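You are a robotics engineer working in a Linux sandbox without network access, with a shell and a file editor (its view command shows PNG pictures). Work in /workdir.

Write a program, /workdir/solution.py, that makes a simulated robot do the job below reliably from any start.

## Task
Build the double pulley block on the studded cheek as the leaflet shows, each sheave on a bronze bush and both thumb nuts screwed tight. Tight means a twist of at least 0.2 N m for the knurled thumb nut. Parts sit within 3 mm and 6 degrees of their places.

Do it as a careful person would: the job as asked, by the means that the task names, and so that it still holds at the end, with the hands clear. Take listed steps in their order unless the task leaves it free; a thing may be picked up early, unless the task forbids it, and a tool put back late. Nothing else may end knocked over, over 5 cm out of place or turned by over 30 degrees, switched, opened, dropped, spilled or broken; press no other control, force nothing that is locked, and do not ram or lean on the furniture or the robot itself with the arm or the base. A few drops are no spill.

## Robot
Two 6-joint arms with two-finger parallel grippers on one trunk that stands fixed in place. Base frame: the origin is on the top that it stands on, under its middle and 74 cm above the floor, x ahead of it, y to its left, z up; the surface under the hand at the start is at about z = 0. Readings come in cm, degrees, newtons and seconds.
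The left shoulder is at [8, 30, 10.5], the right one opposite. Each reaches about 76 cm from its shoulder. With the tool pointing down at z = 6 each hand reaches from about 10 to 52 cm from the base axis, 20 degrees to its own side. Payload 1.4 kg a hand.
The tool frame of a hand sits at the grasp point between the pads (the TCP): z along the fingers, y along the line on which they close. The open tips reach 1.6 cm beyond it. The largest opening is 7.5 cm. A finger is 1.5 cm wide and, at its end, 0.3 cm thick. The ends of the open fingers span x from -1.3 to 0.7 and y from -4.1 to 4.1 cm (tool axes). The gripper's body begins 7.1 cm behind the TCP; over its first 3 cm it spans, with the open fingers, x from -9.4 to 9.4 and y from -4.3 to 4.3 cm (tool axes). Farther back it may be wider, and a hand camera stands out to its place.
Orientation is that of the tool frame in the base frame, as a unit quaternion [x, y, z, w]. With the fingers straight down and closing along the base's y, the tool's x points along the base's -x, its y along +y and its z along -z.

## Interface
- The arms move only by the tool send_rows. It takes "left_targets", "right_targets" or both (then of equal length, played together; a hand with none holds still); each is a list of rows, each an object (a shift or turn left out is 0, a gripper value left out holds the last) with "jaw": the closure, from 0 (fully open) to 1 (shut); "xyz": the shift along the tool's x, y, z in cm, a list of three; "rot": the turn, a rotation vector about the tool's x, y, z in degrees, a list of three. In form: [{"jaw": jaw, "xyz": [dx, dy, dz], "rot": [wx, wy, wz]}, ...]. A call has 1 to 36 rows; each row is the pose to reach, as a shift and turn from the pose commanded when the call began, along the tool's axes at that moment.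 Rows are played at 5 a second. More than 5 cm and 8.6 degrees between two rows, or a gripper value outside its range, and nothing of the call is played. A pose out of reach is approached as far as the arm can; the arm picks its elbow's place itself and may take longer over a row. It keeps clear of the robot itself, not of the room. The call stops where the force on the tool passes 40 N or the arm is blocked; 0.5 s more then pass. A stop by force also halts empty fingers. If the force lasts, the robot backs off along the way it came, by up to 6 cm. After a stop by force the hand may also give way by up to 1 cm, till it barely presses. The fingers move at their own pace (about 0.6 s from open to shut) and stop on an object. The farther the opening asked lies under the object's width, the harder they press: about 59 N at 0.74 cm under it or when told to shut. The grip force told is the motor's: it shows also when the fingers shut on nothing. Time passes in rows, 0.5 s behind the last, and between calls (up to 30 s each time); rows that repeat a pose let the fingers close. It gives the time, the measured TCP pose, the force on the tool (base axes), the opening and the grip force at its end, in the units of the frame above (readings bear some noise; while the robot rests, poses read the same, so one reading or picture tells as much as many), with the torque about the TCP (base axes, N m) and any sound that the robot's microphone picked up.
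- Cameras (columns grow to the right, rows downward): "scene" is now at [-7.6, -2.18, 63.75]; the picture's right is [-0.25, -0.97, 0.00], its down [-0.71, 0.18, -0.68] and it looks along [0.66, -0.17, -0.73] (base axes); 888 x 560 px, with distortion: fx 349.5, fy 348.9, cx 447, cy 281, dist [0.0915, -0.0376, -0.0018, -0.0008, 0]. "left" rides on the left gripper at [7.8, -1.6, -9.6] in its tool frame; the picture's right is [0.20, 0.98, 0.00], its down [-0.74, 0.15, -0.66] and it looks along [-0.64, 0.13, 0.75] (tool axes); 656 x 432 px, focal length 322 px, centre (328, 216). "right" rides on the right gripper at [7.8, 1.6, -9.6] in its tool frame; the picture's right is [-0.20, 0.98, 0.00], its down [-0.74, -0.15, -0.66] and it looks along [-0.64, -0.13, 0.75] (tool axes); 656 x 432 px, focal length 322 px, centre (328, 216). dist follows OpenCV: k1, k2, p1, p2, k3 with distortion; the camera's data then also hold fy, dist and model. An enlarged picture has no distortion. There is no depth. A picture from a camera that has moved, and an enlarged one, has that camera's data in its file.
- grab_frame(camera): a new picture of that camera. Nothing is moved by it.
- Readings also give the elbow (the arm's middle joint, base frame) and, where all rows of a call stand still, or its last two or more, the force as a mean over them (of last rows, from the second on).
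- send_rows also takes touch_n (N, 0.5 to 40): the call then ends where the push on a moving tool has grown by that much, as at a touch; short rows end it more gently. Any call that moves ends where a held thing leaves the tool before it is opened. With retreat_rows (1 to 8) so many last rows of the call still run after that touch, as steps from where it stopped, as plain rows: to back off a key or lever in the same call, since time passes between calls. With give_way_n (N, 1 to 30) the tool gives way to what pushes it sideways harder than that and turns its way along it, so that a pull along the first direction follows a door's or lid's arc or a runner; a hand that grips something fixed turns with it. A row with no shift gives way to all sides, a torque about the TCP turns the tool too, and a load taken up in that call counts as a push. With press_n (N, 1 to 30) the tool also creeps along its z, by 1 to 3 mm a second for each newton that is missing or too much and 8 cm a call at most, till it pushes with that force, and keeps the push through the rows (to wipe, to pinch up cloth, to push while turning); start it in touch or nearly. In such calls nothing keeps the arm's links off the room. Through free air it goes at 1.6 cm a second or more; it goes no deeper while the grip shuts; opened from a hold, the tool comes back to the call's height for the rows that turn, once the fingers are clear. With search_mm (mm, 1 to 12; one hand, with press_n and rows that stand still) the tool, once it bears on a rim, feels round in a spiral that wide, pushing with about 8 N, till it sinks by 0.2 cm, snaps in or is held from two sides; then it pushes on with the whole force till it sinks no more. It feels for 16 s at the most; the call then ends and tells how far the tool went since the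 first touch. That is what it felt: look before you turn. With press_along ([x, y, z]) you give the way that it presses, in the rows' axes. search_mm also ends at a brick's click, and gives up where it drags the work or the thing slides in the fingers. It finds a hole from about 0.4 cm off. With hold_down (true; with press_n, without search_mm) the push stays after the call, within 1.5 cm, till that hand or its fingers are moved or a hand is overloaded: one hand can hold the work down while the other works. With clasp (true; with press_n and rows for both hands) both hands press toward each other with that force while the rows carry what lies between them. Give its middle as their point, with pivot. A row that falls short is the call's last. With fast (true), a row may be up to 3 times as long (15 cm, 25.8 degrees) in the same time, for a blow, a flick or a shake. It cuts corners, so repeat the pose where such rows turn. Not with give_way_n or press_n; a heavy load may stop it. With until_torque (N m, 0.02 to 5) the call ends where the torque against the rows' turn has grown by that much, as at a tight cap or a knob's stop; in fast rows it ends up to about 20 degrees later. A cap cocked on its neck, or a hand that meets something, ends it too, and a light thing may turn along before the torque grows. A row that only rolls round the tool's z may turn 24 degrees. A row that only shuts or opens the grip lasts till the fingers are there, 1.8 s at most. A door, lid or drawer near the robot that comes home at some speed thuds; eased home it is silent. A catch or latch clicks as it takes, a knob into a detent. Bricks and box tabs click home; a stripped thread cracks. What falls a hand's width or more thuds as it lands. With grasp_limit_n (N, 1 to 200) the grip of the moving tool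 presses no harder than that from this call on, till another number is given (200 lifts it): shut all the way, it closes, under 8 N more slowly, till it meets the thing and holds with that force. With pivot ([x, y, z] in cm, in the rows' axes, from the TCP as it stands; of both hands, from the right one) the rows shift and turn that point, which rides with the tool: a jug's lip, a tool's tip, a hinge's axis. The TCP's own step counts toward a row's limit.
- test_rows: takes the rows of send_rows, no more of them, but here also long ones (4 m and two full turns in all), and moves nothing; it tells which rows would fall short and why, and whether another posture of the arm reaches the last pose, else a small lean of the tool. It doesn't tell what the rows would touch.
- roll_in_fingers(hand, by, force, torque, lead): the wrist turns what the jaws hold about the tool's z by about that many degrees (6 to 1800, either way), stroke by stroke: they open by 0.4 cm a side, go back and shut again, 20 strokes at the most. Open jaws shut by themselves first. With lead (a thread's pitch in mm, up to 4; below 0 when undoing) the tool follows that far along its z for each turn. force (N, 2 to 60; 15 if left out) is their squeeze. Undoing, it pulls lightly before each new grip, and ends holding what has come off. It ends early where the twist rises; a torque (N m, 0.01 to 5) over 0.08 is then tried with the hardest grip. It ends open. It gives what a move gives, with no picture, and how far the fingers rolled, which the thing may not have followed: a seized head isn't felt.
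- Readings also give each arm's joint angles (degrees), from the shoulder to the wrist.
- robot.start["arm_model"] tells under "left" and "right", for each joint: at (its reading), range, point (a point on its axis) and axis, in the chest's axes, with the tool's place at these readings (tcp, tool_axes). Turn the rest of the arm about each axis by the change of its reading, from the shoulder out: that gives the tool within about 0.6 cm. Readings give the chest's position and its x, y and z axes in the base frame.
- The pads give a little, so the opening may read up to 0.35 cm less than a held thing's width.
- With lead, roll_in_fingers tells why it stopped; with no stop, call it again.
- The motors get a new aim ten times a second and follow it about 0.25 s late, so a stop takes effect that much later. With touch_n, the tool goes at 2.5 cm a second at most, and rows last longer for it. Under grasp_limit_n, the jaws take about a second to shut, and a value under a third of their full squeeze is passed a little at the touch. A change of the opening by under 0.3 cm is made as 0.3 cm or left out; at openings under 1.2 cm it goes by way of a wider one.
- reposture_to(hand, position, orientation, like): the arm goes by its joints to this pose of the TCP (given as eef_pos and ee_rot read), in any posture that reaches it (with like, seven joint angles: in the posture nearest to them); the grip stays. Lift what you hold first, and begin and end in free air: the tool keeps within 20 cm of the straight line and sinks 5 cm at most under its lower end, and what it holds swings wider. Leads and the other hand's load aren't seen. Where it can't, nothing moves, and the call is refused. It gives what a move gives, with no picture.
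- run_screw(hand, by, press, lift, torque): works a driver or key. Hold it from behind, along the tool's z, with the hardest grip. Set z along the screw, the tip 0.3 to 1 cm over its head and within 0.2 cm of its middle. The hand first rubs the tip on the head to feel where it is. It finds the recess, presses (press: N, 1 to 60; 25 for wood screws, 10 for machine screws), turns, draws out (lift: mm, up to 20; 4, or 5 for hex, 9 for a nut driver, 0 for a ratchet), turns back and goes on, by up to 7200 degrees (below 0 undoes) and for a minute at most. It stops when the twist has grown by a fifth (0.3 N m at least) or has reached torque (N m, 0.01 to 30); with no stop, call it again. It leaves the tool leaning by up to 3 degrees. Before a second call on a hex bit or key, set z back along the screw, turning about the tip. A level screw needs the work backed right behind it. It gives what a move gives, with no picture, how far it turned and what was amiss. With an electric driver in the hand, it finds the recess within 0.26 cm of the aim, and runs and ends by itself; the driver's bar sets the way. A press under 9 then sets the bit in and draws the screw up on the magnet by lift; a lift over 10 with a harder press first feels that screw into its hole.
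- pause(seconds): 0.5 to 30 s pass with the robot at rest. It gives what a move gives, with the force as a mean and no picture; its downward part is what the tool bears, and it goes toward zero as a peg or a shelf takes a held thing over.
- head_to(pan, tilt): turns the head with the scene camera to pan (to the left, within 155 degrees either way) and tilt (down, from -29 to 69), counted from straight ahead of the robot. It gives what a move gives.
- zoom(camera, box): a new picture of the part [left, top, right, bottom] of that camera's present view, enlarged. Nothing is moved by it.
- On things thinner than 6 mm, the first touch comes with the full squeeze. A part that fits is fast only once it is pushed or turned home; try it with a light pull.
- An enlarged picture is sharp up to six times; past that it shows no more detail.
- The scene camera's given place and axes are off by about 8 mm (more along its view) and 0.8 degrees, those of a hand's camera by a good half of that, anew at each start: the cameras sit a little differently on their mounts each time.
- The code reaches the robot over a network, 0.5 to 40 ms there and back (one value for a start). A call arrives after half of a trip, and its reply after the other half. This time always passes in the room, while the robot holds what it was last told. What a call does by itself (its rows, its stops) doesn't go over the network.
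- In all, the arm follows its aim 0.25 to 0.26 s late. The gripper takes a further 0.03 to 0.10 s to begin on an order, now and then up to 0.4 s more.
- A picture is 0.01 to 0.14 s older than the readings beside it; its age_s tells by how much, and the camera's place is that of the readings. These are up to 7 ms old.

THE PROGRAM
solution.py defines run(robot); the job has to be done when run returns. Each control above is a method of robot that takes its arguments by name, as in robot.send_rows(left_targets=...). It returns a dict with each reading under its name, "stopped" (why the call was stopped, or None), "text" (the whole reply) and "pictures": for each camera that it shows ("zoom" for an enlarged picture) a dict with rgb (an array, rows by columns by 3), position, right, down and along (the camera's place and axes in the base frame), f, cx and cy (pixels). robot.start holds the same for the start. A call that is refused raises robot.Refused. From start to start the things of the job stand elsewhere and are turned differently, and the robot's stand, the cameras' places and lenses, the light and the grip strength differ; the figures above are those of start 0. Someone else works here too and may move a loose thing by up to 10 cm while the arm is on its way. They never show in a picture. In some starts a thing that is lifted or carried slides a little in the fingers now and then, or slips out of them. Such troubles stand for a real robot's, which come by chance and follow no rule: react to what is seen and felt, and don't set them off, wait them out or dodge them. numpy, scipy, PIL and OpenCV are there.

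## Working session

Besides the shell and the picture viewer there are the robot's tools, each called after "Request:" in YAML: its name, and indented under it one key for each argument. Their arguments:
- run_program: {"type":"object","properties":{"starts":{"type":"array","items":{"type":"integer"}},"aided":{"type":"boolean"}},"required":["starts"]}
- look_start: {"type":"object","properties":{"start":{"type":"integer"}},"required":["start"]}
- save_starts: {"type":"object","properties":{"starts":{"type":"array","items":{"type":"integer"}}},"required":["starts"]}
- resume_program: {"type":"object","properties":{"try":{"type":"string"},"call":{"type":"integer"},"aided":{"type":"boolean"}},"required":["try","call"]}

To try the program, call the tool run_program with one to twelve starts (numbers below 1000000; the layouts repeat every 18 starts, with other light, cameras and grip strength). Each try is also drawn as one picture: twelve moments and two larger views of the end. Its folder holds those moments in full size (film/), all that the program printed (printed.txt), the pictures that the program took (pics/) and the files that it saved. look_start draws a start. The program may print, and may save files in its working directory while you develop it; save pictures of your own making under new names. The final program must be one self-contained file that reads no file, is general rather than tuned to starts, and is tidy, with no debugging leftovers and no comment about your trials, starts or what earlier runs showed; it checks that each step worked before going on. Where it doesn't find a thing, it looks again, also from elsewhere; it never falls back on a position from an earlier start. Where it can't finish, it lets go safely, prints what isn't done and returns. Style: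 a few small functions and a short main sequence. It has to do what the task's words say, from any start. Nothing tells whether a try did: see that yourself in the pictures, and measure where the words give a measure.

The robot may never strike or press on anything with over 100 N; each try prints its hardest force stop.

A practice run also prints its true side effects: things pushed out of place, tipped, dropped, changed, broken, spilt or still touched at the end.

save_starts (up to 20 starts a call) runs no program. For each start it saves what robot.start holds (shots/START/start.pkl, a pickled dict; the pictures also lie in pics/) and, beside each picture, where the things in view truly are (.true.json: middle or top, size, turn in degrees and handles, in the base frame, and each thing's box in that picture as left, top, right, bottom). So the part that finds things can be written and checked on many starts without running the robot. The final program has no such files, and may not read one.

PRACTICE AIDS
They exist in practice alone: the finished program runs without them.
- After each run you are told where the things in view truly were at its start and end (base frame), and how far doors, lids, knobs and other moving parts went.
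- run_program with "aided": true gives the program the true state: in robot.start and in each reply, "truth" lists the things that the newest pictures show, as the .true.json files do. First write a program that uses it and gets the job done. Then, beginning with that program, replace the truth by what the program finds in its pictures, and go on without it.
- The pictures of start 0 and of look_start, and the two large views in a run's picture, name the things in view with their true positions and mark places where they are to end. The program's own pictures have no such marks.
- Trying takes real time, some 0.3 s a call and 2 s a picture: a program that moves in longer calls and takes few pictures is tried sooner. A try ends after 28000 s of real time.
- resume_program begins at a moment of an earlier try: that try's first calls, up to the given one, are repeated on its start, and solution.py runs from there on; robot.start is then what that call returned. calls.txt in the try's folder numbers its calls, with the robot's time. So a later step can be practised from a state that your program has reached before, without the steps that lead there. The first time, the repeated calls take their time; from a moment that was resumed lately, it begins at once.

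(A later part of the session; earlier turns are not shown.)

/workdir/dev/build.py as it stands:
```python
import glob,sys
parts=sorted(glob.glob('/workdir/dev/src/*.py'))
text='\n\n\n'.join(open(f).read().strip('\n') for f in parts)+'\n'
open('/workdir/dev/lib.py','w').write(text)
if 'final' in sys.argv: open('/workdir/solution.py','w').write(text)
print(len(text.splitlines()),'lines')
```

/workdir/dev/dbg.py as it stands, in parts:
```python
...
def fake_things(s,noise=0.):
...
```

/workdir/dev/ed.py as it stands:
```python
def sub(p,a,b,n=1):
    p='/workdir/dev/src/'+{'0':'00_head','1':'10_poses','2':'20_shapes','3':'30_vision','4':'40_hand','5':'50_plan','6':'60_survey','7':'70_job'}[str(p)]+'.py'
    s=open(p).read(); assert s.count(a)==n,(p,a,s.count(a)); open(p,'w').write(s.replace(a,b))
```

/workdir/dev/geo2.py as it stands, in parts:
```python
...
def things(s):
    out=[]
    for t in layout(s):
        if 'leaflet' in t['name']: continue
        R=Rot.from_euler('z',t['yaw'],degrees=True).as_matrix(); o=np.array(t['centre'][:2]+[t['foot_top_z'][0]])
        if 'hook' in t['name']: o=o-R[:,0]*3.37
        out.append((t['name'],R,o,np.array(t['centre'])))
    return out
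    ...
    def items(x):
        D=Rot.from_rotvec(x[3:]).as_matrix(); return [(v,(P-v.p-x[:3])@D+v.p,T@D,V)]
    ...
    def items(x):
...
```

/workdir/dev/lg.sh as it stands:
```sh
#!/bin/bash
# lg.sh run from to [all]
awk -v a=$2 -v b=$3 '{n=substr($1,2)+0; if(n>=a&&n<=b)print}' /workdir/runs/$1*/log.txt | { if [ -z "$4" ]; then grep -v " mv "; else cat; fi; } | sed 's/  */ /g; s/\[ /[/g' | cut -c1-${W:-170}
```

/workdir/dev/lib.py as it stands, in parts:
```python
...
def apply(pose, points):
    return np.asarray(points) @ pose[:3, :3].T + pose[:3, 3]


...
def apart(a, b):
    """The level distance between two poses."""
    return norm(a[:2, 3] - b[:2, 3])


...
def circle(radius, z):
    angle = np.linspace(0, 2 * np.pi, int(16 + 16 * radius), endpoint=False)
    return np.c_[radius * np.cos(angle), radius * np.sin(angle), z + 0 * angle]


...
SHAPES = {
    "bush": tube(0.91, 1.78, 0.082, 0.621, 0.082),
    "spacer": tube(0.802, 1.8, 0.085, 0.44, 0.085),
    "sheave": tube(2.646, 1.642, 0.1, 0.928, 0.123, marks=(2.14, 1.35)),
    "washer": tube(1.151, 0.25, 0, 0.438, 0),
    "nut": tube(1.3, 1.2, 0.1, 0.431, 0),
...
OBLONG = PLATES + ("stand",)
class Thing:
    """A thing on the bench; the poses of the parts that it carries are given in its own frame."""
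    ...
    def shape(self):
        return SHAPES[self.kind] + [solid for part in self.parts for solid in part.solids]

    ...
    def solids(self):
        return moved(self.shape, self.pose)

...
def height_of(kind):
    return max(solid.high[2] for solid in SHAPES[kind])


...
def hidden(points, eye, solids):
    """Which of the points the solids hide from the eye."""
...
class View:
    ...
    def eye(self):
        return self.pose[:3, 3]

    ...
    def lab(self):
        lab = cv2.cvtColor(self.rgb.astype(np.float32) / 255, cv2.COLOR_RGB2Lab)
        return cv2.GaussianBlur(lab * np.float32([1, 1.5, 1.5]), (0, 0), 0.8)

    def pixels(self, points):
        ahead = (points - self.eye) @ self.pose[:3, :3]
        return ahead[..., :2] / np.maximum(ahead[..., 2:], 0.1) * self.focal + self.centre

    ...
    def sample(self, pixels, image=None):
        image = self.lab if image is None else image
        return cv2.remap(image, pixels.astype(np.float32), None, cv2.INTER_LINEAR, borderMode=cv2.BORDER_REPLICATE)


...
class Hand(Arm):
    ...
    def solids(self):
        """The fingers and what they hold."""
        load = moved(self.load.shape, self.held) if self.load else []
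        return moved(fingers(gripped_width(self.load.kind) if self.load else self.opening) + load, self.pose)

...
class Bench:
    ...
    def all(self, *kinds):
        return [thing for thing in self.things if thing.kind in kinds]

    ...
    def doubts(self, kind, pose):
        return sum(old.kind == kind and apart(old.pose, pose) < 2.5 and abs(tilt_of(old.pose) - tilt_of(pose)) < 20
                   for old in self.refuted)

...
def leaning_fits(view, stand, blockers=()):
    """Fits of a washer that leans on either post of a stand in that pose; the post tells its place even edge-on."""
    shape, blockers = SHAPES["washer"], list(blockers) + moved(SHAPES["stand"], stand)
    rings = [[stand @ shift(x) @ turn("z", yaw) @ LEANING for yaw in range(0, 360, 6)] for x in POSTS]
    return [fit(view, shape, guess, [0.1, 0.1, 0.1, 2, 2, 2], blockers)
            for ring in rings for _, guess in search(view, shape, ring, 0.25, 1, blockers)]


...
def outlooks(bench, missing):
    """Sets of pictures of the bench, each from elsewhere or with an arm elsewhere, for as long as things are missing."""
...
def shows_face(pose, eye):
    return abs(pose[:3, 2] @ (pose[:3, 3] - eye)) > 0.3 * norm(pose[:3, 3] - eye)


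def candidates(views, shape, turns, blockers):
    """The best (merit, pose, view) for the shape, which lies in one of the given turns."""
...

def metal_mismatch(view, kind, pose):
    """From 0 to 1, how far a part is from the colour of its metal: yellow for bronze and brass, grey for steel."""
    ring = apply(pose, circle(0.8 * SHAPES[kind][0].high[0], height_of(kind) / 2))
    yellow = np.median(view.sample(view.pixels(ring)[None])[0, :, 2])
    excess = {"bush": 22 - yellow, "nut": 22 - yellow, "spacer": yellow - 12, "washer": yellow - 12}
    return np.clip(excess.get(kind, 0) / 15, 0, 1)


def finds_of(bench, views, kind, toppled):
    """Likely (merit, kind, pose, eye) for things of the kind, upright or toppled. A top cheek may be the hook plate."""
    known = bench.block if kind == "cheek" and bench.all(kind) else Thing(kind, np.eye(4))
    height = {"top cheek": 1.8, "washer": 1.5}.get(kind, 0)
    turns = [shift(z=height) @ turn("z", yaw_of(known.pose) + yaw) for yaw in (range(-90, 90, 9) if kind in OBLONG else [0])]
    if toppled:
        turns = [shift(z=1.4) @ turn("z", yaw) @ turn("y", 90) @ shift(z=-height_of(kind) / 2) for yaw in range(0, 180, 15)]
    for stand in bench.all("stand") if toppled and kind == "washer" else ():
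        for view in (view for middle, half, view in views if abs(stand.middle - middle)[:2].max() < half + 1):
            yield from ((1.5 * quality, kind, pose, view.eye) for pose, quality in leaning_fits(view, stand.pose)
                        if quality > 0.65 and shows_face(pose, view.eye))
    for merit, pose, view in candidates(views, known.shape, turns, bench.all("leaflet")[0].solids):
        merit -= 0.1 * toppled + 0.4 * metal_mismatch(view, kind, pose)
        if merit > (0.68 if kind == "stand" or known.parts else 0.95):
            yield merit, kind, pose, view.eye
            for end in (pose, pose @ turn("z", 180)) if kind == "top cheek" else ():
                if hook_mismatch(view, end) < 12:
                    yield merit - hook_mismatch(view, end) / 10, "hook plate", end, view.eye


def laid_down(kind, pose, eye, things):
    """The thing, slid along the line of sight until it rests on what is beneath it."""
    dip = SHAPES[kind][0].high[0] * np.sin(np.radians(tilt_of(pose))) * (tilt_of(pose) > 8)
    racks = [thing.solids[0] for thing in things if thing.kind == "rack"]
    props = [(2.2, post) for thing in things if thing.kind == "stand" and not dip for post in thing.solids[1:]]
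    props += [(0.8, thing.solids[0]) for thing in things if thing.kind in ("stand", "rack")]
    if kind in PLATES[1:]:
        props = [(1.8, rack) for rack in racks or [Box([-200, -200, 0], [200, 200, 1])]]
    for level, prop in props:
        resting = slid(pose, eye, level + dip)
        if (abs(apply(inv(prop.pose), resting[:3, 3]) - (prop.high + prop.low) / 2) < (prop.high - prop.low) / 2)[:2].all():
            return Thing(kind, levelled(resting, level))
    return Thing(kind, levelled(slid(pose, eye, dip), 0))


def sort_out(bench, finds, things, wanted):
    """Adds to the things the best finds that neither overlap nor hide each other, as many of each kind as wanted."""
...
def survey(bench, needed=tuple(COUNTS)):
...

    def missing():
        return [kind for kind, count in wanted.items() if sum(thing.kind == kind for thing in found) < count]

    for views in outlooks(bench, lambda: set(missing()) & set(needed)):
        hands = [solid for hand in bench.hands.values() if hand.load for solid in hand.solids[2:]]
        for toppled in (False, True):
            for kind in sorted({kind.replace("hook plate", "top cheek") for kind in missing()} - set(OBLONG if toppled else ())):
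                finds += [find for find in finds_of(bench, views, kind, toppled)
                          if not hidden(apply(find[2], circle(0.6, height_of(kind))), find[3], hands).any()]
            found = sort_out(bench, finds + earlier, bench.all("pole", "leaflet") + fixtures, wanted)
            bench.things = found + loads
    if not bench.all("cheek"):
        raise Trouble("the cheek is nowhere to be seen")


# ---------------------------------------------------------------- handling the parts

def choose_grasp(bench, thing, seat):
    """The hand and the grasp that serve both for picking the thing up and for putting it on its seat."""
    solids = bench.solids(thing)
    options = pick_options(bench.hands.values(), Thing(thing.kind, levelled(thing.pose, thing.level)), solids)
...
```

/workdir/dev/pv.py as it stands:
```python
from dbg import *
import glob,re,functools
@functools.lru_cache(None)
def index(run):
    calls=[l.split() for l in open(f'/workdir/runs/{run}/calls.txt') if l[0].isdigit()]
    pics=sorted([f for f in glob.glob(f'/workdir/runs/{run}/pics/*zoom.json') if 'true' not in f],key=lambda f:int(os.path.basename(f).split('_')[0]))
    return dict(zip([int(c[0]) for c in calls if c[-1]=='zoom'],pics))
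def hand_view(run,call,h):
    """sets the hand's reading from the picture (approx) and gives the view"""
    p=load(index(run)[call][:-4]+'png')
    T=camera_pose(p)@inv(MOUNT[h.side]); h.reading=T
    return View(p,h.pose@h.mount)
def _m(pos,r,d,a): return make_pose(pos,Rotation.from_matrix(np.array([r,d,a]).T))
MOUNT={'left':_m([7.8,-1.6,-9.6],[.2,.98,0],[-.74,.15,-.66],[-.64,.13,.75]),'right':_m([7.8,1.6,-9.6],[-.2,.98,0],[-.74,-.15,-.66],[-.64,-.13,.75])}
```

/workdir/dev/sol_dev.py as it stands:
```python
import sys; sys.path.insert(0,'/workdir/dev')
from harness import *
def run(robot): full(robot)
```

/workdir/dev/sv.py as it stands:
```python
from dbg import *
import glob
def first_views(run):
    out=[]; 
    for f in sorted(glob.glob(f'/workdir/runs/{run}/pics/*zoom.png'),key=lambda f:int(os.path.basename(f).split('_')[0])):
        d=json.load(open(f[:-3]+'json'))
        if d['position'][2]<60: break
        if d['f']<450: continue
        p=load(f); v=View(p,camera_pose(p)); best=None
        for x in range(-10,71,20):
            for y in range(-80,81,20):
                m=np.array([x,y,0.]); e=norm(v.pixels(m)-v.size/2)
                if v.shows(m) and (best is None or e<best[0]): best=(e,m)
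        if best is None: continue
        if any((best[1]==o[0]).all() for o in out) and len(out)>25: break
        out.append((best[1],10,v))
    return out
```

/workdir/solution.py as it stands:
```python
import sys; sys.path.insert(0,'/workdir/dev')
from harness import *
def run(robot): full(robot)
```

```bash
cd /workdir; export PYTHONPATH=dev:$PYTHONPATH OMP_NUM_THREADS=1; python3 - <<'E'
from ed import sub
sub(6,'''def metal_mismatch(view, kind, pose):
    """From 0 to 1, how far a part is from the colour of its metal: yellow for bronze and brass, grey for steel."""
    ring = apply(pose, circle(0.8 * SHAPES[kind][0].high[0], height_of(kind) / 2))
    yellow = np.median(view.sample(view.pixels(ring)[None])[0, :, 2])
    excess = {"bush": 22 - yellow, "nut": 22 - yellow, "spacer": yellow - 12, "washer": yellow - 12}
    return np.clip(excess.get(kind, 0) / 15, 0, 1)
''','''def colour_mismatch(view, kind, pose):
    """From 0 to 1, how far a thing is from its colour: yellow for bronze and brass, grey for steel, dark for the stand."""
    _, half_width, height = SHAPES[kind][0].high
    light, _, yellow = np.median(view.sample(view.pixels(apply(pose, circle(0.8 * half_width, height / 2)))[None])[0], axis=0)
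    excess = {"bush": 22 - yellow, "nut": 22 - yellow, "spacer": yellow - 12, "washer": yellow - 12,
              "stand": light - 0.75 * np.median(view.lab[::8, ::8, 0])}
    return np.clip(excess.get(kind, 0) / 15, 0, 1)
''')
sub(6,'''    for stand in bench.all("stand") if toppled and kind == "washer" else ():
        for view in (view for middle, half, view in views if abs(stand.middle - middle)[:2].max() < half + 1):
            yield from ((1.5 * quality, kind, pose, view.eye) for pose, quality in leaning_fits(view, stand.pose)
                        if quality > 0.65 and shows_face(pose, view.eye))
    for merit, pose, view in candidates(views, known.shape, turns, bench.all("leaflet")[0].solids):
        merit -= 0.1 * toppled + 0.4 * metal_mismatch(view, kind, pose)
        if merit > (0.68 if kind == "stand" or known.parts else 0.95):
''','''    shape = known.shape[:1] if kind == "stand" else known.shape
    for merit, pose, view in candidates(views, shape, turns, bench.all("leaflet")[0].solids):
        merit -= 0.1 * toppled + 0.4 * colour_mismatch(view, kind, pose)
        if merit > (0.68 if known.parts else 0.95):
''')
sub(6,'''def laid_down(''','''def leaning_washers(bench, views):
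    """Likely (merit, kind, pose, eye) for washers that lean on the stand's posts."""
    for stand, (middle, half, view) in itertools.product(bench.all("stand"), views):
        for pose, quality in leaning_fits(view, stand.pose) if abs(stand.middle - middle)[:2].max() < half + 1 else ():
            if quality > 0.65 and shows_face(pose, view.eye):
                yield 1.5 * quality, "washer", pose, view.eye


def laid_down(''')
sub(6,'''    def missing():
        return [kind for kind, count in wanted.items() if sum(thing.kind == kind for thing in found) < count]

    for views in outlooks(bench, lambda: set(missing()) & set(needed)):
        hands = [solid for hand in bench.hands.values() if hand.load for solid in hand.solids[2:]]
        for toppled in (False, True):
            for kind in sorted({kind.replace("hook plate", "top cheek") for kind in missing()} - set(OBLONG if toppled else ())):
                finds += [find for find in finds_of(bench, views, kind, toppled)
                          if not hidden(apply(find[2], circle(0.6, height_of(kind))), find[3], hands).any()]
            found = sort_out(bench, finds + earlier, bench.all("pole", "leaflet") + fixtures, wanted)
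            bench.things = found + loads
''','''    def missing():
        trusted = [thing.kind for thing in found if thing in fixtures or bench.doubts(thing.kind, thing.pose) < 2]
        return {kind for kind, count in wanted.items() if trusted.count(kind) < count}

    def searches(views):
        """Upright things first, then leaning washers, and after a setback toppled parts."""
        yield [find for kind in sorted({kind.replace("hook plate", "top cheek") for kind in missing()})
               for find in finds_of(bench, views, kind, toppled=False)]
        if "washer" in missing():
            yield leaning_washers(bench, views)
        for kind in sorted(missing() - set(OBLONG)) if bench.setbacks else ():
            yield finds_of(bench, views, kind, toppled=True)

    for views in outlooks(bench, lambda: missing() & set(needed)):
        carried = [solid for hand in bench.hands.values() for solid in hand.solids[2:]]
        for more in searches(views):
            finds += [find for find in more if not hidden(apply(find[2], circle(0.6, height_of(find[1]))), find[3], carried).any()]
            found = sort_out(bench, finds + earlier, bench.all("pole", "leaflet") + fixtures, wanted)
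            bench.things = found + loads
''')
E
python3 dev/build.py; cat > dev/t39.py <<'E'
from sv import *
class Bn(Bench):
    def __init__(s): s.things=[Thing('pole',np.eye(4))]; s.refuted=[]; s.setbacks=0; s.hands={}
import lib
for run in sys.argv[1:]:
    s=int(run.split('start')[1]); TH=fake_things(s); L=[t for t in TH if t.kind=='leaflet'][0]
    V=[v for v in first_views(run) if abs(v[0][1])<70]; B=Bn(); B.things.append(L); t0=time.time()
    S=[t for t in TH if t.kind=='stand'][0]
    F=list(finds_of(B,V,'stand',False))
    print(run,len(V),'T',['%.2f'%f[0] for f in F if apart(f[2],S.pose)<4],'F',['%.2f(%.0f,%.0f)'%(f[0],*f[2][:2,3]) for f in F if apart(f[2],S.pose)>=4],flush=True)
E
python3 dev/t39.py 031_start95 031_start98 031_start104 031_start94 031_start96 031_start101 029_start{38,39,44,46,50,52} 028_start{36,51}
```

```text
1530 lines
031_start95 33 T ['1.16'] F []
031_start98 25 T ['1.12'] F []
031_start104 22 T ['1.18'] F []
031_start94 25 T ['1.18'] F []
031_start96 23 T ['1.20'] F []
031_start101 28 T ['1.23'] F []
029_start38 27 T ['1.28'] F []
029_start39 35 T ['1.37', '1.17'] F []
029_start44 31 T ['1.34', '1.13'] F []
029_start46 29 T ['1.35', '1.13', '1.13'] F []
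029_start50 26 T ['1.22', '1.06'] F []
029_start52 29 T ['1.22', '1.11'] F []
028_start36 25 T ['1.18', '1.05'] F []
028_start51 22 T ['1.07'] F []
```

```bash
cd /workdir; export PYTHONPATH=dev:$PYTHONPATH OMP_NUM_THREADS=1; cat dev/t25.py | head -40; (python3 dev/t25.py 0 0 1 2 3 4 5 6 7 8 > /tmp/a.txt &  python3 dev/t25.py 0 9 10 11 12 13 14 15 16 17 > /tmp/b.txt; wait); cut -c1-220 /tmp/a.txt /tmp/b.txt
```

```text
# offline planning over layouts
from dbg import *
import lib
class FH(Arm):
    def __init__(s,side,off):
        super().__init__(side); s.offsets=np.array([0,0,0,off,0,0.]); s.load=None; s.opening=7.5; s.joints=PARKED[side].copy()
    pose=property(lambda s:s.tool_pose(s.joints))
    balls=Hand.balls
    def move(s,*t,opening=None,**k):
        s.joints=s.joints_for(t[-1]); s.opening=opening or s.opening; return {'stopped':None}
    def settle(s,t,*a): s.move(t)
off=float(sys.argv[1])
for s in map(int,sys.argv[2:] or range(18)):
    B=Bench.__new__(Bench); B.things=fake_things(s); B.hands={k:FH(k,off) for k in BASES}; B.setbacks=0; out=[]; t0=time.time()
    blk=B.block; spot=work_spot(blk,B.solids(blk)); out.append('(%.0f,%.0f,%.0f)'%(*spot[:2,3],yaw_of(spot)))
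    def carry(th,seat):
        h,local=choose_grasp(B,th,seat); travel(B,h,hover_for(th,th.pose@local),approach_opening(th.kind)); q=h.joints_for(th.pose@local)
        h.load,h.held,h.opening=th,inv(local),gripped_width(th.kind)
        yaw=seat_option(h,th.kind,h.held,seat,B.solids(th)); low=seat@turn('z',yaw)@inv(h.held)
        over=shift(z=3)@low if th.kind=='cheek' else viewing_pose(h.side,th.kind,shift(z=8.205-seat[2,3])@low)
        try: travel(B,h,over)
        finally: h.load=None
        h.move(shift(z=max(9.1-apply(low,[0,0,1.6])[2],0))@low); h.joints=np.clip(h.joints,*h.stops())
        lean=180-tilt_of(local); out.append('%s%s'%(th.kind[:2],h.side[0].upper())+('/%.0f'%lean if lean>1 else '')+('(e%.0f)'%q[2] if q[2]<33 else '')); return yaw
    try:
        if spot is not blk.pose: carry(blk,spot); blk.pose=spot
        for h in B.hands.values():
            for n in range(5):
                try: visit(B,h,blk,n)
                except Trouble as e: out.append('V%s%d!'%(h.side[0],n))
    except Trouble as e: out.append('CHEEK! %s'%e)
    for k,x,z in STEPS:
        th=min(B.all(k),key=lambda t:apart(t.pose,blk.pose)); seat=shift(x*STUD_X,0,z); yaw=0
        try: yaw=carry(th,blk.pose@seat)
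        except Trouble as e: out.append('%s! %s'%(k.upper(),e)); [setattr(h,'joints',PARKED[h.side].copy()) for h in B.hands.values()]
        B.things.remove(th); blk.parts.append(Thing(k,seat@turn('z',yaw)))
    for i in (0,1):
        nut,other=sorted(blk.parts[-2:],key=lambda n:n.pose[0,3]*blk.parts[4].pose[0,0],reverse=bool(i))
        try:
            h,rolls,hl,F=screwing_plan(B.hands.values(),blk.pose@shift(nut.pose[0,3],0,NUT_SEAT),blk.pose@other.pose,B.solids())
0 (20,3,120) chR buR shR spL spR hoR buL/10 shL spL spR toR waR waR/6 nuR nuR Tr110/70 Tl200/60 59s
1 (22,2,141) buR shL spR spR hoR/12 buR shR spR spR toR/30 waR waR/6 nuR nuR/24 Tr140/70 Tl200/60 62s
2 (24,-2,60) chR buR shL spL spR hoR/18 buR shR spR/24 spR toR/40 waL/24 waR/18 nuR nuR Tr200/60 Tl110/70 62s
3 (19,0,90) chR buL shL spR spL hoR buL/20 shL/10 spR spL toR waR waL/12 nuR nuR Tr200/60 Tl200/65 64s
4 (19,-2,90) chR buL shL spR spL hoR buL shL spL spR toR waL waR nuR nuR Tr80/70 Tl200/65 64s
5 (19,-2,90) chR buL shL spR spL hoR buL shL spL spL toR waR waR nuR nuR Tr80/70 Tl200/65 62s
6 (19,4,120) chR buL shL spL spL hoR buR shR spL spL toR waR/6 waR nuR nuR Tr120/50 Tl200/60 61s
7 (18,3,90) chR buR shR spL spL hoR/12 buR/30 shR spR spL toR/30 waR waR/30 nuR nuR Tr200/60 Tl200/65 46s
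9 (18,-9,15) chR buR shL spR spR hoR/12 buR shR spR spR toR/24 waR waR nuR nuR/47 Tr120/50 Tl200/60 91s
10 (24,-2,60) chR buR shL spR spL hoR buL shL spL spR toR/24 waL waR nuR nuR Tr200/60 Tl110/70 67s
11 (25,2,120) chR buR shL spR spR hoR buL shL spL spL toR waR waR nuR nuR Tr110/70 Tl200/60 62s
12 (25,2,135) chL buL shL/10 spR spR hoR buL shL spL spR toR waR waR nuR nuR Tr130/70 Tl200/60 65s
13 (19,-2,90) chR buL shL spL spR hoR buR shL spR spL toR waR waR nuR nuR Tr80/70 Tl200/65 61s
14 (19,-2,90) chR buR shR/18 spR spR hoR buR shR/20 spR spL toR waR/30 waR nuR nuR Tr80/70 Tl200/65 57s
15 (18,3,105) chR buR shL spL spL hoR buR shL spL spR toR waR waR nuL nuR Tr70/65 Tl200/65 59s
16 (19,-2,90) chL buR shL spR spR hoR buL/35 shL spL spL toR waR waR nuR nuR Tr80/70 Tl200/65 36s
17 (18,8,150) chR buL shL spL spL hoR buR shR spR spL toR/24 waL waR nuL nuR Tl200/60 Tr200/60 41sAttributeError: 'NoneType' object has no attribute 'radians'

The above exception was the direct cause of the following exception:

Traceback (most recent call last):
  File "/workdir/dev/t25.py", line 34, in <module>
    try: yaw=carry(th,blk.pose@seat)
             ~~~~~^^^^^^^^^^^^^^^^^^
  File "/workdir/dev/t25.py", line 19, in carry
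    yaw=seat_option(h,th.kind,h.held,seat,B.solids(th)); low=seat@turn('z',yaw)@inv(h.held)
                                                                  ~~~~^^^^^^^^^
  File "/workdir/dev/lib.py", line 43, in turn
    pose[i, i] = pose[j, j] = np.cos(np.radians(degrees))
                                     ~~~~~~~~~~^^^^^^^^^
TypeError: loop of ufunc does not support argument 0 of type NoneType which has no callable radians method
```

```bash
cd /workdir; cp dev/sol_dev.py solution.py
```

```text
(no output)
```

Request:
run_program:
  starts: [109,113,115,116,121,122]
  aided: true

```text
start 109: the program ran to its end; ended at 1563 s after 936 calls; force stops 0; side effects: none; picture: runs/034_start109/film.png
truly, at the start (base frame, cm): studded cheek middle [22.5, 2.5, 3.9], turned 141.0 degrees; hook plate middle [56.7, -39.5, 2.2], turned -42.0 degrees; top cheek middle [60.8, -31.5, 2.2], turned -45.0 degrees; bronze bush middle [27.8, -36.1, 0.9], turned 125.0 degrees; rope sheave middle [45.3, -26.0, 0.8], turned 39.0 degrees; steel spacer middle [31.5, -5.8, 0.9], turned 103.0 degrees; steel spacer middle [16.7, -4.6, 0.9], turned 2.0 degrees; bronze bush middle [31.0, -22.6, 0.9], turned 89.0 degrees; rope sheave middle [12.9, 15.2, 0.8], turned -90.0 degrees; steel spacer middle [8.8, -3.0, 0.9], turned -99.0 degrees; steel spacer middle [24.5, -9.8, 0.9], turned 132.0 degrees; thick washer middle [44.9, -7.4, 2.3], turned -45.0 degrees; thick washer middle [49.1, -11.7, 2.3], turned -45.0 degrees; knurled thumb nut middle [36.2, -16.3, 0.6], turned 76.0 degrees; knurled thumb nut middle [61.4, -22.0, 0.6], turned 27.0 degrees; pulley leaflet middle [62.3, 0.8, 13.3], turned -41.0 degrees
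truly, at the end (base frame, cm): studded cheek middle [21.8, 2.8, 3.9], turned 111.0 degrees; hook plate middle [20.6, 5.9, 3.0], turned 111.0 degrees; top cheek middle [21.8, 2.8, 5.6], turned 111.0 degrees; bronze bush middle [21.8, 2.8, 4.3], turned 165.0 degrees; rope sheave middle [21.8, 2.8, 4.2], turned 138.0 degrees; rope sheave middle [21.8, 2.9, 1.6], turned -123.0 degrees; thick washer middle [20.1, 7.2, 6.1], turned 64.0 degrees; knurled thumb nut middle [23.5, -1.6, 6.8], turned 69.0 degrees; knurled thumb nut middle [20.1, 7.2, 6.8], turned -27.0 degrees
[121] Setback: the sheave is not where it was
[936] The block is built and both nuts are tight.

start 113: the program ran to its end; ended at 1316 s after 826 calls; force stops 0; side effects: none; picture: runs/034_start113/film.png
truly, at the start (base frame, cm): studded cheek middle [21.8, -4.0, 3.9], turned -88.0 degrees; hook plate middle [32.4, -38.2, 2.2], turned -91.0 degrees; top cheek middle [40.7, -35.3, 2.2], turned -90.0 degrees; bronze bush middle [29.7, 14.8, 0.9], turned 76.0 degrees; rope sheave middle [36.8, 11.5, 0.8], turned 94.0 degrees; steel spacer middle [28.3, -7.7, 0.9], turned 66.0 degrees; steel spacer middle [44.8, 22.0, 0.9], turned 158.0 degrees; bronze bush middle [27.7, 19.5, 0.9], turned 117.0 degrees; rope sheave middle [46.1, 3.0, 0.8], turned -98.0 degrees; steel spacer middle [30.1, 1.3, 0.9], turned 41.0 degrees; steel spacer middle [35.7, 33.4, 0.9], turned 73.0 degrees; thick washer middle [46.5, -7.0, 2.3], turned -90.0 degrees; thick washer middle [46.5, -13.0, 2.3], turned -90.0 degrees; knurled thumb nut middle [46.5, -22.4, 0.6], turned -59.0 degrees; knurled thumb nut middle [38.0, -4.1, 0.6], turned -119.0 degrees; pulley leaflet middle [62.7, 2.4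, 13.3], turned -91.0 degrees
truly, at the end (base frame, cm): studded cheek middle [17.9, -1.0, 3.9], turned -103.0 degrees; hook plate middle [18.7, 2.3, 3.0], turned 77.0 degrees; top cheek middle [17.9, -0.9, 5.6], turned 76.0 degrees; rope sheave middle [17.9, -1.1, 1.6], turned 19.0 degrees; steel spacer middle [16.9, -5.5, 4.3], turned 53.0 degrees; rope sheave middle [18.0, -1.0, 4.2], turned -53.0 degrees; steel spacer middle [19.0, 3.6, 4.3], turned -35.0 degrees; knurled thumb nut middle [19.0, 3.6, 6.8], turned -40.0 degrees; knurled thumb nut middle [16.8, -5.6, 6.8], turned -131.0 degrees
[826] The block is built and both nuts are tight.

start 115: the program ran to its end; ended at 2041 s after 2135 calls; force stops 0; side effects: none; picture: runs/034_start115/film.png
truly, at the start (base frame, cm): studded cheek middle [44.6, -39.0, 3.9], turned -63.0 degrees; hook plate middle [56.2, -32.8, 2.2], turned -45.0 degrees; top cheek middle [60.8, -24.5, 2.2], turned -45.0 degrees; bronze bush middle [60.9, -15.3, 0.9], turned -79.0 degrees; rope sheave middle [37.1, -9.4, 0.8], turned -88.0 degrees; steel spacer middle [38.0, 9.0, 0.9], turned 34.0 degrees; steel spacer middle [27.3, -10.2, 0.9], turned 90.0 degrees; bronze bush middle [35.0, -16.3, 0.9], turned -28.0 degrees; rope sheave middle [26.1, -1.2, 0.8], turned -29.0 degrees; steel spacer middle [17.1, 15.0, 0.9], turned -155.0 degrees; steel spacer middle [21.7, 15.5, 0.9], turned -42.0 degrees; thick washer middle [44.9, -0.4, 2.3], turned -45.0 degrees; thick washer middle [48.5, -3.3, 1.6], turned -39.0 degrees; knurled thumb nut middle [23.3, -21.3, 0.6], turned 93.0 degrees; knurled thumb nut middle [44.4, -14.3, 0.6], turned -137.0 degrees; pulley leaflet middle [56.7, 15.0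, 13.3], turned -44.0 degrees
truly, at the end (base frame, cm): studded cheek middle [16.9, 4.1, 3.9], turned -76.0 degrees; hook plate middle [16.1, 7.5, 3.0], turned 103.0 degrees; top cheek middle [16.8, 4.1, 5.6], turned 103.0 degrees; rope sheave middle [16.9, 4.1, 4.2], turned -16.0 degrees; steel spacer middle [15.8, 8.8, 4.3], turned -9.0 degrees; rope sheave middle [16.9, 4.2, 1.6], turned 17.0 degrees; thick washer middle [18.0, -0.5, 6.1], turned -129.0 degrees; thick washer middle [15.8, 8.7, 6.1], turned 155.0 degrees; knurled thumb nut middle [18.0, -0.5, 6.8], turned 94.0 degrees; knurled thumb nut middle [44.4, -14.3, 0.6], turned -137.0 degrees
[260] Setback: the hook plate is not in the fingers
[579] Setback: the nut is not in the fingers
[635] Setback: the nut is not on its seat
[1012] Setback: the nut is not on its seat
[1386] Setback: the nut is not on its seat
[1766] Setback: the nut is not on its seat
[2134] Setback: the nut is not on its seat
[2135] Not done: putting on a nut, putting on a nut, tightening a nut, tightening a nut

start 116: the program ran to its end; ended at 1295 s after 799 calls; force stops 0; side effects: none; picture: runs/034_start116/film.png
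truly, at the start (base frame, cm): studded cheek middle [41.9, -24.2, 3.9], turned 59.0 degrees; hook plate middle [59.7, -36.4, 2.2], turned -45.0 degrees; top cheek middle [64.0, -28.9, 2.2], turned -44.0 degrees; bronze bush middle [34.7, -15.6, 0.9], turned 104.0 degrees; rope sheave middle [14.8, 1.3, 0.8], turned -123.0 degrees; steel spacer middle [39.2, -8.7, 0.9], turned 91.0 degrees; steel spacer middle [38.0, -1.1, 0.9], turned 113.0 degrees; bronze bush middle [50.6, -17.3, 0.9], turned 172.0 degrees; rope sheave middle [23.2, 15.6, 0.8], turned -80.0 degrees; steel spacer middle [41.2, -12.6, 0.9], turned 138.0 degrees; steel spacer middle [14.1, 21.7, 0.9], turned -10.0 degrees; thick washer middle [52.7, -8.1, 2.3], turned -45.0 degrees; knurled thumb nut middle [31.5, -9.7, 0.6], turned 156.0 degrees; knurled thumb nut middle [52.1, -44.7, 0.6], turned 136.0 degrees; pulley leaflet middle [64.3, 6.0, 13.3], turned -46.0 degrees
truly, at the end (base frame, cm): studded cheek middle [23.1, 0.0, 3.9], turned 70.0 degrees; hook plate middle [24.3, 3.3, 3.0], turned 70.0 degrees; top cheek middle [23.2, 0.1, 5.6], turned 69.0 degrees; rope sheave middle [23.2, 0.0, 1.6], turned -136.0 degrees; rope sheave middle [23.2, 0.0, 4.2], turned 91.0 degrees; knurled thumb nut middle [24.7, 4.5, 6.8], turned -169.0 degrees; knurled thumb nut middle [21.5, -4.4, 6.8], turned -72.0 degrees
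[799] The block is built and both nuts are tight.

start 121: the program ran to its end; ended at 1343 s after 857 calls; force stops 0; side effects: none; picture: runs/034_start121/film.png
truly, at the start (base frame, cm): studded cheek middle [31.8, -8.1, 3.9], turned -167.0 degrees; hook plate middle [31.5, -37.9, 2.2], turned -90.0 degrees; top cheek middle [40.0, -35.2, 2.2], turned -89.0 degrees; bronze bush middle [40.1, -23.8, 0.9], turned -87.0 degrees; rope sheave middle [39.3, 6.3, 0.8], turned 96.0 degrees; steel spacer middle [40.4, -18.4, 0.9], turned 95.0 degrees; steel spacer middle [21.9, -13.1, 0.9], turned 54.0 degrees; bronze bush middle [36.8, 18.5, 0.9], turned 7.0 degrees; rope sheave middle [36.3, 32.2, 0.8], turned -84.0 degrees; steel spacer middle [35.2, 23.8, 0.9], turned 175.0 degrees; steel spacer middle [25.5, 6.9, 0.9], turned 160.0 degrees; thick washer middle [46.5, -7.0, 2.3], turned -90.0 degrees; thick washer middle [46.5, -13.0, 2.3], turned -90.0 degrees; knurled thumb nut middle [48.3, -21.6, 0.6], turned -12.0 degrees; knurled thumb nut middle [33.2, -17.8, 0.6], turned 137.0 degrees; pulley leaflet middle [65.6, -14.6, 13.3], turned -91.0 degrees
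truly, at the end (base frame, cm): studded cheek middle [16.7, -1.5, 3.9], turned -111.0 degrees; hook plate middle [17.9, 1.7, 3.0], turned 70.0 degrees; top cheek middle [16.7, -1.4, 5.6], turned 69.0 degrees; rope sheave middle [16.8, -1.5, 1.6], turned 25.0 degrees; bronze bush middle [16.7, -1.5, 1.7], turned -82.0 degrees; rope sheave middle [16.7, -1.4, 4.2], turned 169.0 degrees; steel spacer middle [15.1, -5.8, 4.3], turned 76.0 degrees; thick washer middle [18.3, 2.9, 6.1], turned 39.0 degrees; knurled thumb nut middle [15.1, -5.9, 6.8], turned 81.0 degrees; knurled thumb nut middle [18.4, 2.9, 6.8], turned 143.0 degrees
[857] The block is built and both nuts are tight.

start 122: the program ran to its end; ended at 2354 s after 2074 calls; force stops 0; side effects: none; picture: runs/034_start122/film.png
truly, at the start (base frame, cm): studded cheek middle [3.3, -51.5, 3.9], turned 156.0 degrees; hook plate middle [27.6, -62.9, 2.2], turned -93.0 degrees; top cheek middle [35.7, -60.3, 2.2], turned -90.0 degrees; bronze bush middle [39.9, -19.8, 0.9], turned 167.0 degrees; rope sheave middle [13.8, -39.7, 0.8], turned -28.0 degrees; steel spacer middle [21.0, -19.6, 0.9], turned -21.0 degrees; steel spacer middle [15.8, -17.8, 0.9], turned 103.0 degrees; bronze bush middle [14.1, -13.4, 0.9], turned 77.0 degrees; rope sheave middle [54.3, -11.6, 0.8], turned 11.0 degrees; steel spacer middle [42.6, 3.1, 0.9], turned 176.0 degrees; steel spacer middle [33.6, -9.9, 0.9], turned 131.0 degrees; thick washer middle [41.7, -33.4, 1.6], turned -107.0 degrees; thick washer middle [41.5, -38.0, 2.3], turned -90.0 degrees; knurled thumb nut middle [20.0, -57.8, 0.6], turned 180.0 degrees; knurled thumb nut middle [34.4, -45.7, 0.6], turned 44.0 degrees; pulley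 leaflet middle [60.7, -42.5, 13.3], turned -89.0 degrees
truly, at the end (base frame, cm): studded cheek middle [18.4, -0.9, 3.9], turned -103.0 degrees; hook plate middle [19.1, 2.4, 3.0], turned 77.0 degrees; top cheek middle [18.3, -0.8, 5.6], turned 77.0 degrees; rope sheave middle [18.3, -0.9, 1.6], turned 48.0 degrees; rope sheave middle [18.4, -0.9, 4.2], turned 84.0 degrees; knurled thumb nut middle [19.4, 3.7, 6.8], turned -133.0 degrees; knurled thumb nut middle [17.3, -5.5, 6.8], turned 96.0 degrees
[41] Setback: the cheek is not in the fingers
[351] Setback: the sheave is not where it was
[478] Setback: there is no way to grip the hook plate
[769] Setback: there is no way to grip the hook plate
[886] Setback: the hook plate is not where it was
[999] Setback: there is no way to grip the hook plate
[1111] Setback: there is no way to grip the hook plate
[2074] The block is built and both nuts are tight.
```

```bash
cd /workdir; W=190 dev/lg.sh 034_start115 560 640 all | grep -v "SORT" | cut -c1-170 | head -70;  W=190 dev/lg.sh 034_start115 580 1015 | grep  "SORT\|see\|seat" | cut -c1-170 | head -30
```

```text
[560 775] glance q0.74 [-0.07 0.06] off [-4.74 0.07 8.18] REL r washer -0.07 -0.04 0.18
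[561 777] mv r 1 [15.51 8.71 8.64] miss [0.01 -0.04 -0.17 -0.25 0.27 0.1 ] F [-0.9, -3.5, -1.4] Mz 0.02 op 2.02 thread_on
[562 778] mv r 1 [15.55 8.72 8.41] miss [0.06 -0.02 0.17 -0.1 0.34 0.09] F [-0.3, -2.5, -1.3] Mz -0.01 op 2.02 thread_on
[563 779] mv r 1 [15.49 8.71 8.12] miss [-0. -0.04 -0.12 -0.17 -0.14 0.21] F [0.2, 4.0, 3.1] Mz 0.05 op 2.02 thread_on
[564 780] mv r 2 [15.55 8.77 8.09] miss [0.06 0.06 -0.03 0.36 -0.03 -0.41] F [-0.1, 3.4, 1.7] Mz 0.03 op 3.13 let_go
[565 781] mv r 1 [15.56 8.64 10.46] miss [0.02 -0.12 -0.24 -0.15 -0.06 0.15] F [-1.3, -1.5, -1.3] Mz -0.02 op 3.13 lift
[566 781] see r cheek q0.73 [0.02 -0.07 0.03 0. 0.07 -0. ] z0.42 tilt0.0 true[0.32 -0.04] 
[567 781] seat washer q0.86 dz -0.01
[567 781] CHECKPOINT 16 real 1163 cpu 242 [0. -0.3 0.4 -0.8 2. -0. ] [-0. -0.6 1.4 1.6 -0.3 -1.8] [-0.5 -0.2]
[567 781] STEP 16 putting on a nut
[567 781] grasp nut right [22.73 -21.89 0. ] tilt0 lean0
[568 791] mv r 21 [22.56 -21.81 6.03] miss [-0.07 0.12 0.33 0.3 -0.36 0.25] F [0.1, 0.7, 2.9] Mz 0.07 op 3.91 drive
[569 791] see r nut q0.81 [0.02 0.57 -0.29 -0.09 -0.21 -0. ] z-0.29 tilt0.2 true[0.56 0.03] 
[570 792] mv r 1 [22.66 -21.39 5.73] miss [0.03 -0.03 0.03 -0.01 -0.13 -0.1 ] F [-0.4, -0.7, 0.8] Mz 0.02 op 3.91 settle
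[571 792] see r nut q0.65 [0.04 0.11 0.08 -0.19 -0.21 0.02] z-0.20 tilt0.5 true[0.51 -0.08] 
[572 794] mv r 1 [22.65 -21.2 1.78] miss [-0.03 0.05 -0.12 0.3 0.11 -0.21] F [-0.5, 0.1, 1.9] Mz -0.01 op 3.91 pick
[573 794] mv r 1 [22.61 -21.31 1.57] miss [-0.07 -0.06 -0.03 -0.33 0.34 -0.09] F [-3.7, -2.6, -1.0] Mz 0.09 op 3.91 settle
[574 795] mv r 1 [22.66 -21.23 1.54] miss [-0.02 0.01 -0.05 -0.27 -0. -0.09] F [0.7, -0.7, 0.3] Mz -0.01 op 3.91 settle
[575 796] mv r 2 [22.65 -21.24 1.56] miss [-0.01 -0.01 0.01 0.07 0.25 -0. ] F [-1.1, -0.7, 0.7] Mz 0.0 op 2.3 pick
[576 797] mv r 1 [22.65 -21.28 2.79] miss [-0.03 -0.03 -0.2 -0.04 0.05 0.13] F [0.7, 0.2, -3.4] Mz -0.02 op 2.3 pick
[577 798] mv r 1 [22.64 -21.33 5.6 ] miss [-0.01 -0.1 -0.1 0.1 -0.04 0.26] F [-0.7, -0.4, -2.8] Mz -0.06 op 2.3 settle
[578 798] hold nut q0.67 [0.25 -0.02 -0. 0.3 0.4 -0.05] op 2.3
[579 802] STOPPED send_rows stopped in row 11 (right hand): the held thing left the tool; the commanded pose is now the measured one
[579 802] mv r 15 [21.69 -6.45 11.73] miss [3.99 -6.14 0.97 0.17 -0.59 -15.75] F [0.2, 0.3, 0.0] Mz 0.01 op 0.0 drive
[579 802] SETBACK the nut is not in the fingers < attempt add_part put_on travel drive move
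[580 803] mv r 2 [21.7 -6.46 11.73] miss [0.01 -0.01 -0. 0. 0. -0. ] F [-0.5, -0.3, -0.3] Mz -0.01 op 1.2 clear_hands
[581 810] mv r 33 [13.95 -42.47 14.18] miss [0.12 -0.01 0.08 -0.02 0.04 0.37] F [1.0, -1.6, 1.7] Mz 0.03 op 1.2 drive
[582 811] mv l 2 [12.86 42.42 14.17] miss [-0.05 -0.03 -0.11 -0.27 -0.01 0.08] F [0.0, 0.6, 0.3] Mz 0.01 op 3.59 clear_hands
[610 811] grasp nut right [19.01 -7.33 0. ] tilt0 lean0
[612 831] mv r 37 [19.01 -7.23 5.84] miss [0.09 0.03 0.14 0.31 -0.36 -0.29] F [-0.1, -0.1, 0.8] Mz -0.01 op 3.91 drive
[613 831] see r nut q0.81 [0.44 -0.12 -0.23 -0.59 -0.16 0.03] z-0.23 tilt0.6 true[0.25 0.05] 
[614 833] mv r 1 [19.19 -7.42 5.41] miss [-0.16 -0.09 -0.29 -0.18 0.46 0.07] F [-1.8, -0.6, -1.2] Mz -0.07 op 3.91 settle
[615 834] mv r 1 [19.4 -7.26 5.69] miss [0.05 0.06 -0.01 -0.01 -0.09 0.08] F [-1.1, -1.5, -0.4] Mz -0.05 op 3.91 settle
[616 834] see r nut q0.55 [0.04 -0.01 0.19 0.19 0.26 0.02] z-0.04 tilt0.4 true[0.22 0.05] 
[617 835] mv r 1 [19.61 -7.33 2.3 ] miss [0.2 0.05 0.25 0.05 -0.41 -0.07] F [-0.8, 1.2, 2.5] Mz -0.04 op 3.91 pick
[618 836] mv r 1 [19.45 -7.45 1.77] miss [0.04 -0.07 0.02 -0.21 -0.08 -0.03] F [0.8, 1.5, 3.0] Mz 0.03 op 3.91 settle
[619 837] mv r 2 [19.38 -7.46 1.68] miss [-0.07 -0.01 -0.09 0.04 0.11 -0. ] F [-0.2, -0.2, 1.9] Mz -0.04 op 2.32 pick
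[620 838] mv r 1 [19.31 -7.61 2.77] miss [-0.1 -0.23 -0.39 -0.59 0.55 0.07] F [-1.1, 0.2, -1.9] Mz 0.0 op 2.32 pick
[621 839] mv r 1 [19.43 -7.37 5.66] miss [0.01 -0.02 -0.04 -0.17 0.03 0.07] F [0.0, -1.3, -1.9] Mz -0.01 op 2.32 settle
[622 839] hold nut q0.59 [-0.07 -0.05 0.02 1.06 -0.29 -0.77] op 2.32
[623 844] mv r 21 [17.73 -0.46 11.26] miss [0.1 0.05 0.4 0.68 -0.46 -0.49] F [2.0, 1.6, 1.1] Mz -0.04 op 2.32 drive
[624 844] see r cheek q0.61 [-0. 0.22 -0.19 0.23 -0.08 0.17] z0.23 tilt0.2 true[0.32 -0.26] REL r nut 0.13 0.11 -0.11
[625 850] mv r 1 [17.59 -0.26 10.87] miss [-0.03 0.06 0.22 0.24 -0.11 0. ] F [0.3, 0.6, 0.7] Mz -0.03 op 2.32 settle
[626 851] mv r 1 [17.61 -0.31 10.55] miss [-0.02 0.01 -0. 0.04 0.17 0.32] F [0.2, 0.0, 1.0] Mz -0.06 op 2.32 settle
[627 851] hold nut q0.59 [0.03 0.01 -0.04 -0.32 0.15 0.01] op 2.32
[628 851] see r cheek q0.61 [0.11 0. -0.03 0.1 0.11 -0.24] z0.20 tilt0.3 true[0.21 -0.26] REL r nut 0.03 0.10 -0.05
[629 854] mv r 1 [17.73 -0.32 10.04] miss [-0.02 0.01 -0.13 -0.08 -0.01 0.24] F [0.3, 2.2, 3.4] Mz 0.0 op 2.32 thread_on
[630 854] glance q0.56 [0.06 -0.03] off [4.65 -0.06 8.07] REL r nut 0.08 0.16 -0.15
[631 856] mv r 1 [17.8 -0.32 8.83] miss [0. 0.03 0.06 -0.02 -0.1 0.08] F [2.0, 3.2, 1.6] Mz 0.02 op 2.32 thread_on
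[632 857] mv r 2 [17.73 -0.4 8.79] miss [-0.07 -0.08 -0.05 -0.23 0.11 0.07] F [0.1, -1.9, -0.7] Mz -0.01 op 3.43 let_go
[633 858] mv r 1 [17.77 -0.37 10.59] miss [0.04 0.03 -0.11 -0.32 0.05 0.1 ] F [-1.3, -2.9, -2.6] Mz 0.0 op 3.43 lift
[634 858] see r cheek q0.46 [-0.1 -0.04 -0.02 -0.25 -0.03 0.38] z0.18 tilt0.1 true[0.26 -0.18] 
[635 858] seat nut q0.61 dz -8.00
[635 858] SETBACK the nut is not on its seat < attempt add_part confirm check_seat
[636 862] mv r 2 [17.77 -0.34 10.6 ] miss [0. 0.03 0.01 0.07 -0.09 0. ] F [-0.5, -0.8, -0.8] Mz 0.01 op 4.62 clear_hands
[638 871] mv r 37 [13.72 -42.39 14.04] miss [-0.11 0.08 -0.06 0.2 0.13 0.32] F [2.1, -0.8, 1.1] Mz -0.02 op 4.62 drive
[639 872] mv l 2 [12.85 42.42 14.17] miss [-0.01 -0. -0. -0. 0. -0. ] F [0.3, 0.3, 0.1] Mz -0.01 op 4.78 clear_hands
[610 811] SORT le(49,9,0.0)0 ch(17,4,0.4)0 ra(54,-30,0.0)0 st(47,-2,0.0)0 nu(44,-14,0.0)141 nu(19,-7,0.0)137
[613 831] see r nut q0.81 [0.44 -0.12 -0.23 -0.59 -0.16 0.03] z-0.23 tilt0.6 true[0.25 0.05] 
[616 834] see r nut q0.55 [0.04 -0.01 0.19 0.19 0.26 0.02] z-0.04 tilt0.4 true[0.22 0.05] 
[624 844] see r cheek q0.61 [-0. 0.22 -0.19 0.23 -0.08 0.17] z0.23 tilt0.2 true[0.32 -0.26] REL r nut 0.13 0.11 -0.11
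[628 851] see r cheek q0.61 [0.11 0. -0.03 0.1 0.11 -0.24] z0.20 tilt0.3 true[0.21 -0.26] REL r nut 0.03 0.10 -0.05
[634 858] see r cheek q0.46 [-0.1 -0.04 -0.02 -0.25 -0.03 0.38] z0.18 tilt0.1 true[0.26 -0.18] 
[635 858] seat nut q0.61 dz -8.00
[635 858] SETBACK the nut is not on its seat < attempt add_part confirm check_seat
[667 872] SORT le(49,9,0.0)0 ch(17,4,0.2)0 ra(54,-31,0.0)0 st(47,-2,0.0)0 nu(44,-14,0.0)143
[701 890] SORT le(49,9,0.0)0 ch(17,4,0.2)0 ra(54,-31,0.0)0 st(47,-2,0.0)0 nu(44,-14,0.0)144
[906 1063] SORT le(49,9,0.0)0 ch(17,4,0.2)0 ra(54,-31,0.0)0 st(47,-2,0.0)0 nu(44,-14,0.0)145
[1011 1161] see l cheek q0.48 [0.33 -0.01 -0.07 -0.13 0.05 1.16] z0.12 tilt0.1 true[-0.07 -0.18] 
[1012 1161] seat nut q0.53 dz -8.00
[1012 1161] SETBACK the nut is not on its seat < attempt add_part confirm check_seat
```

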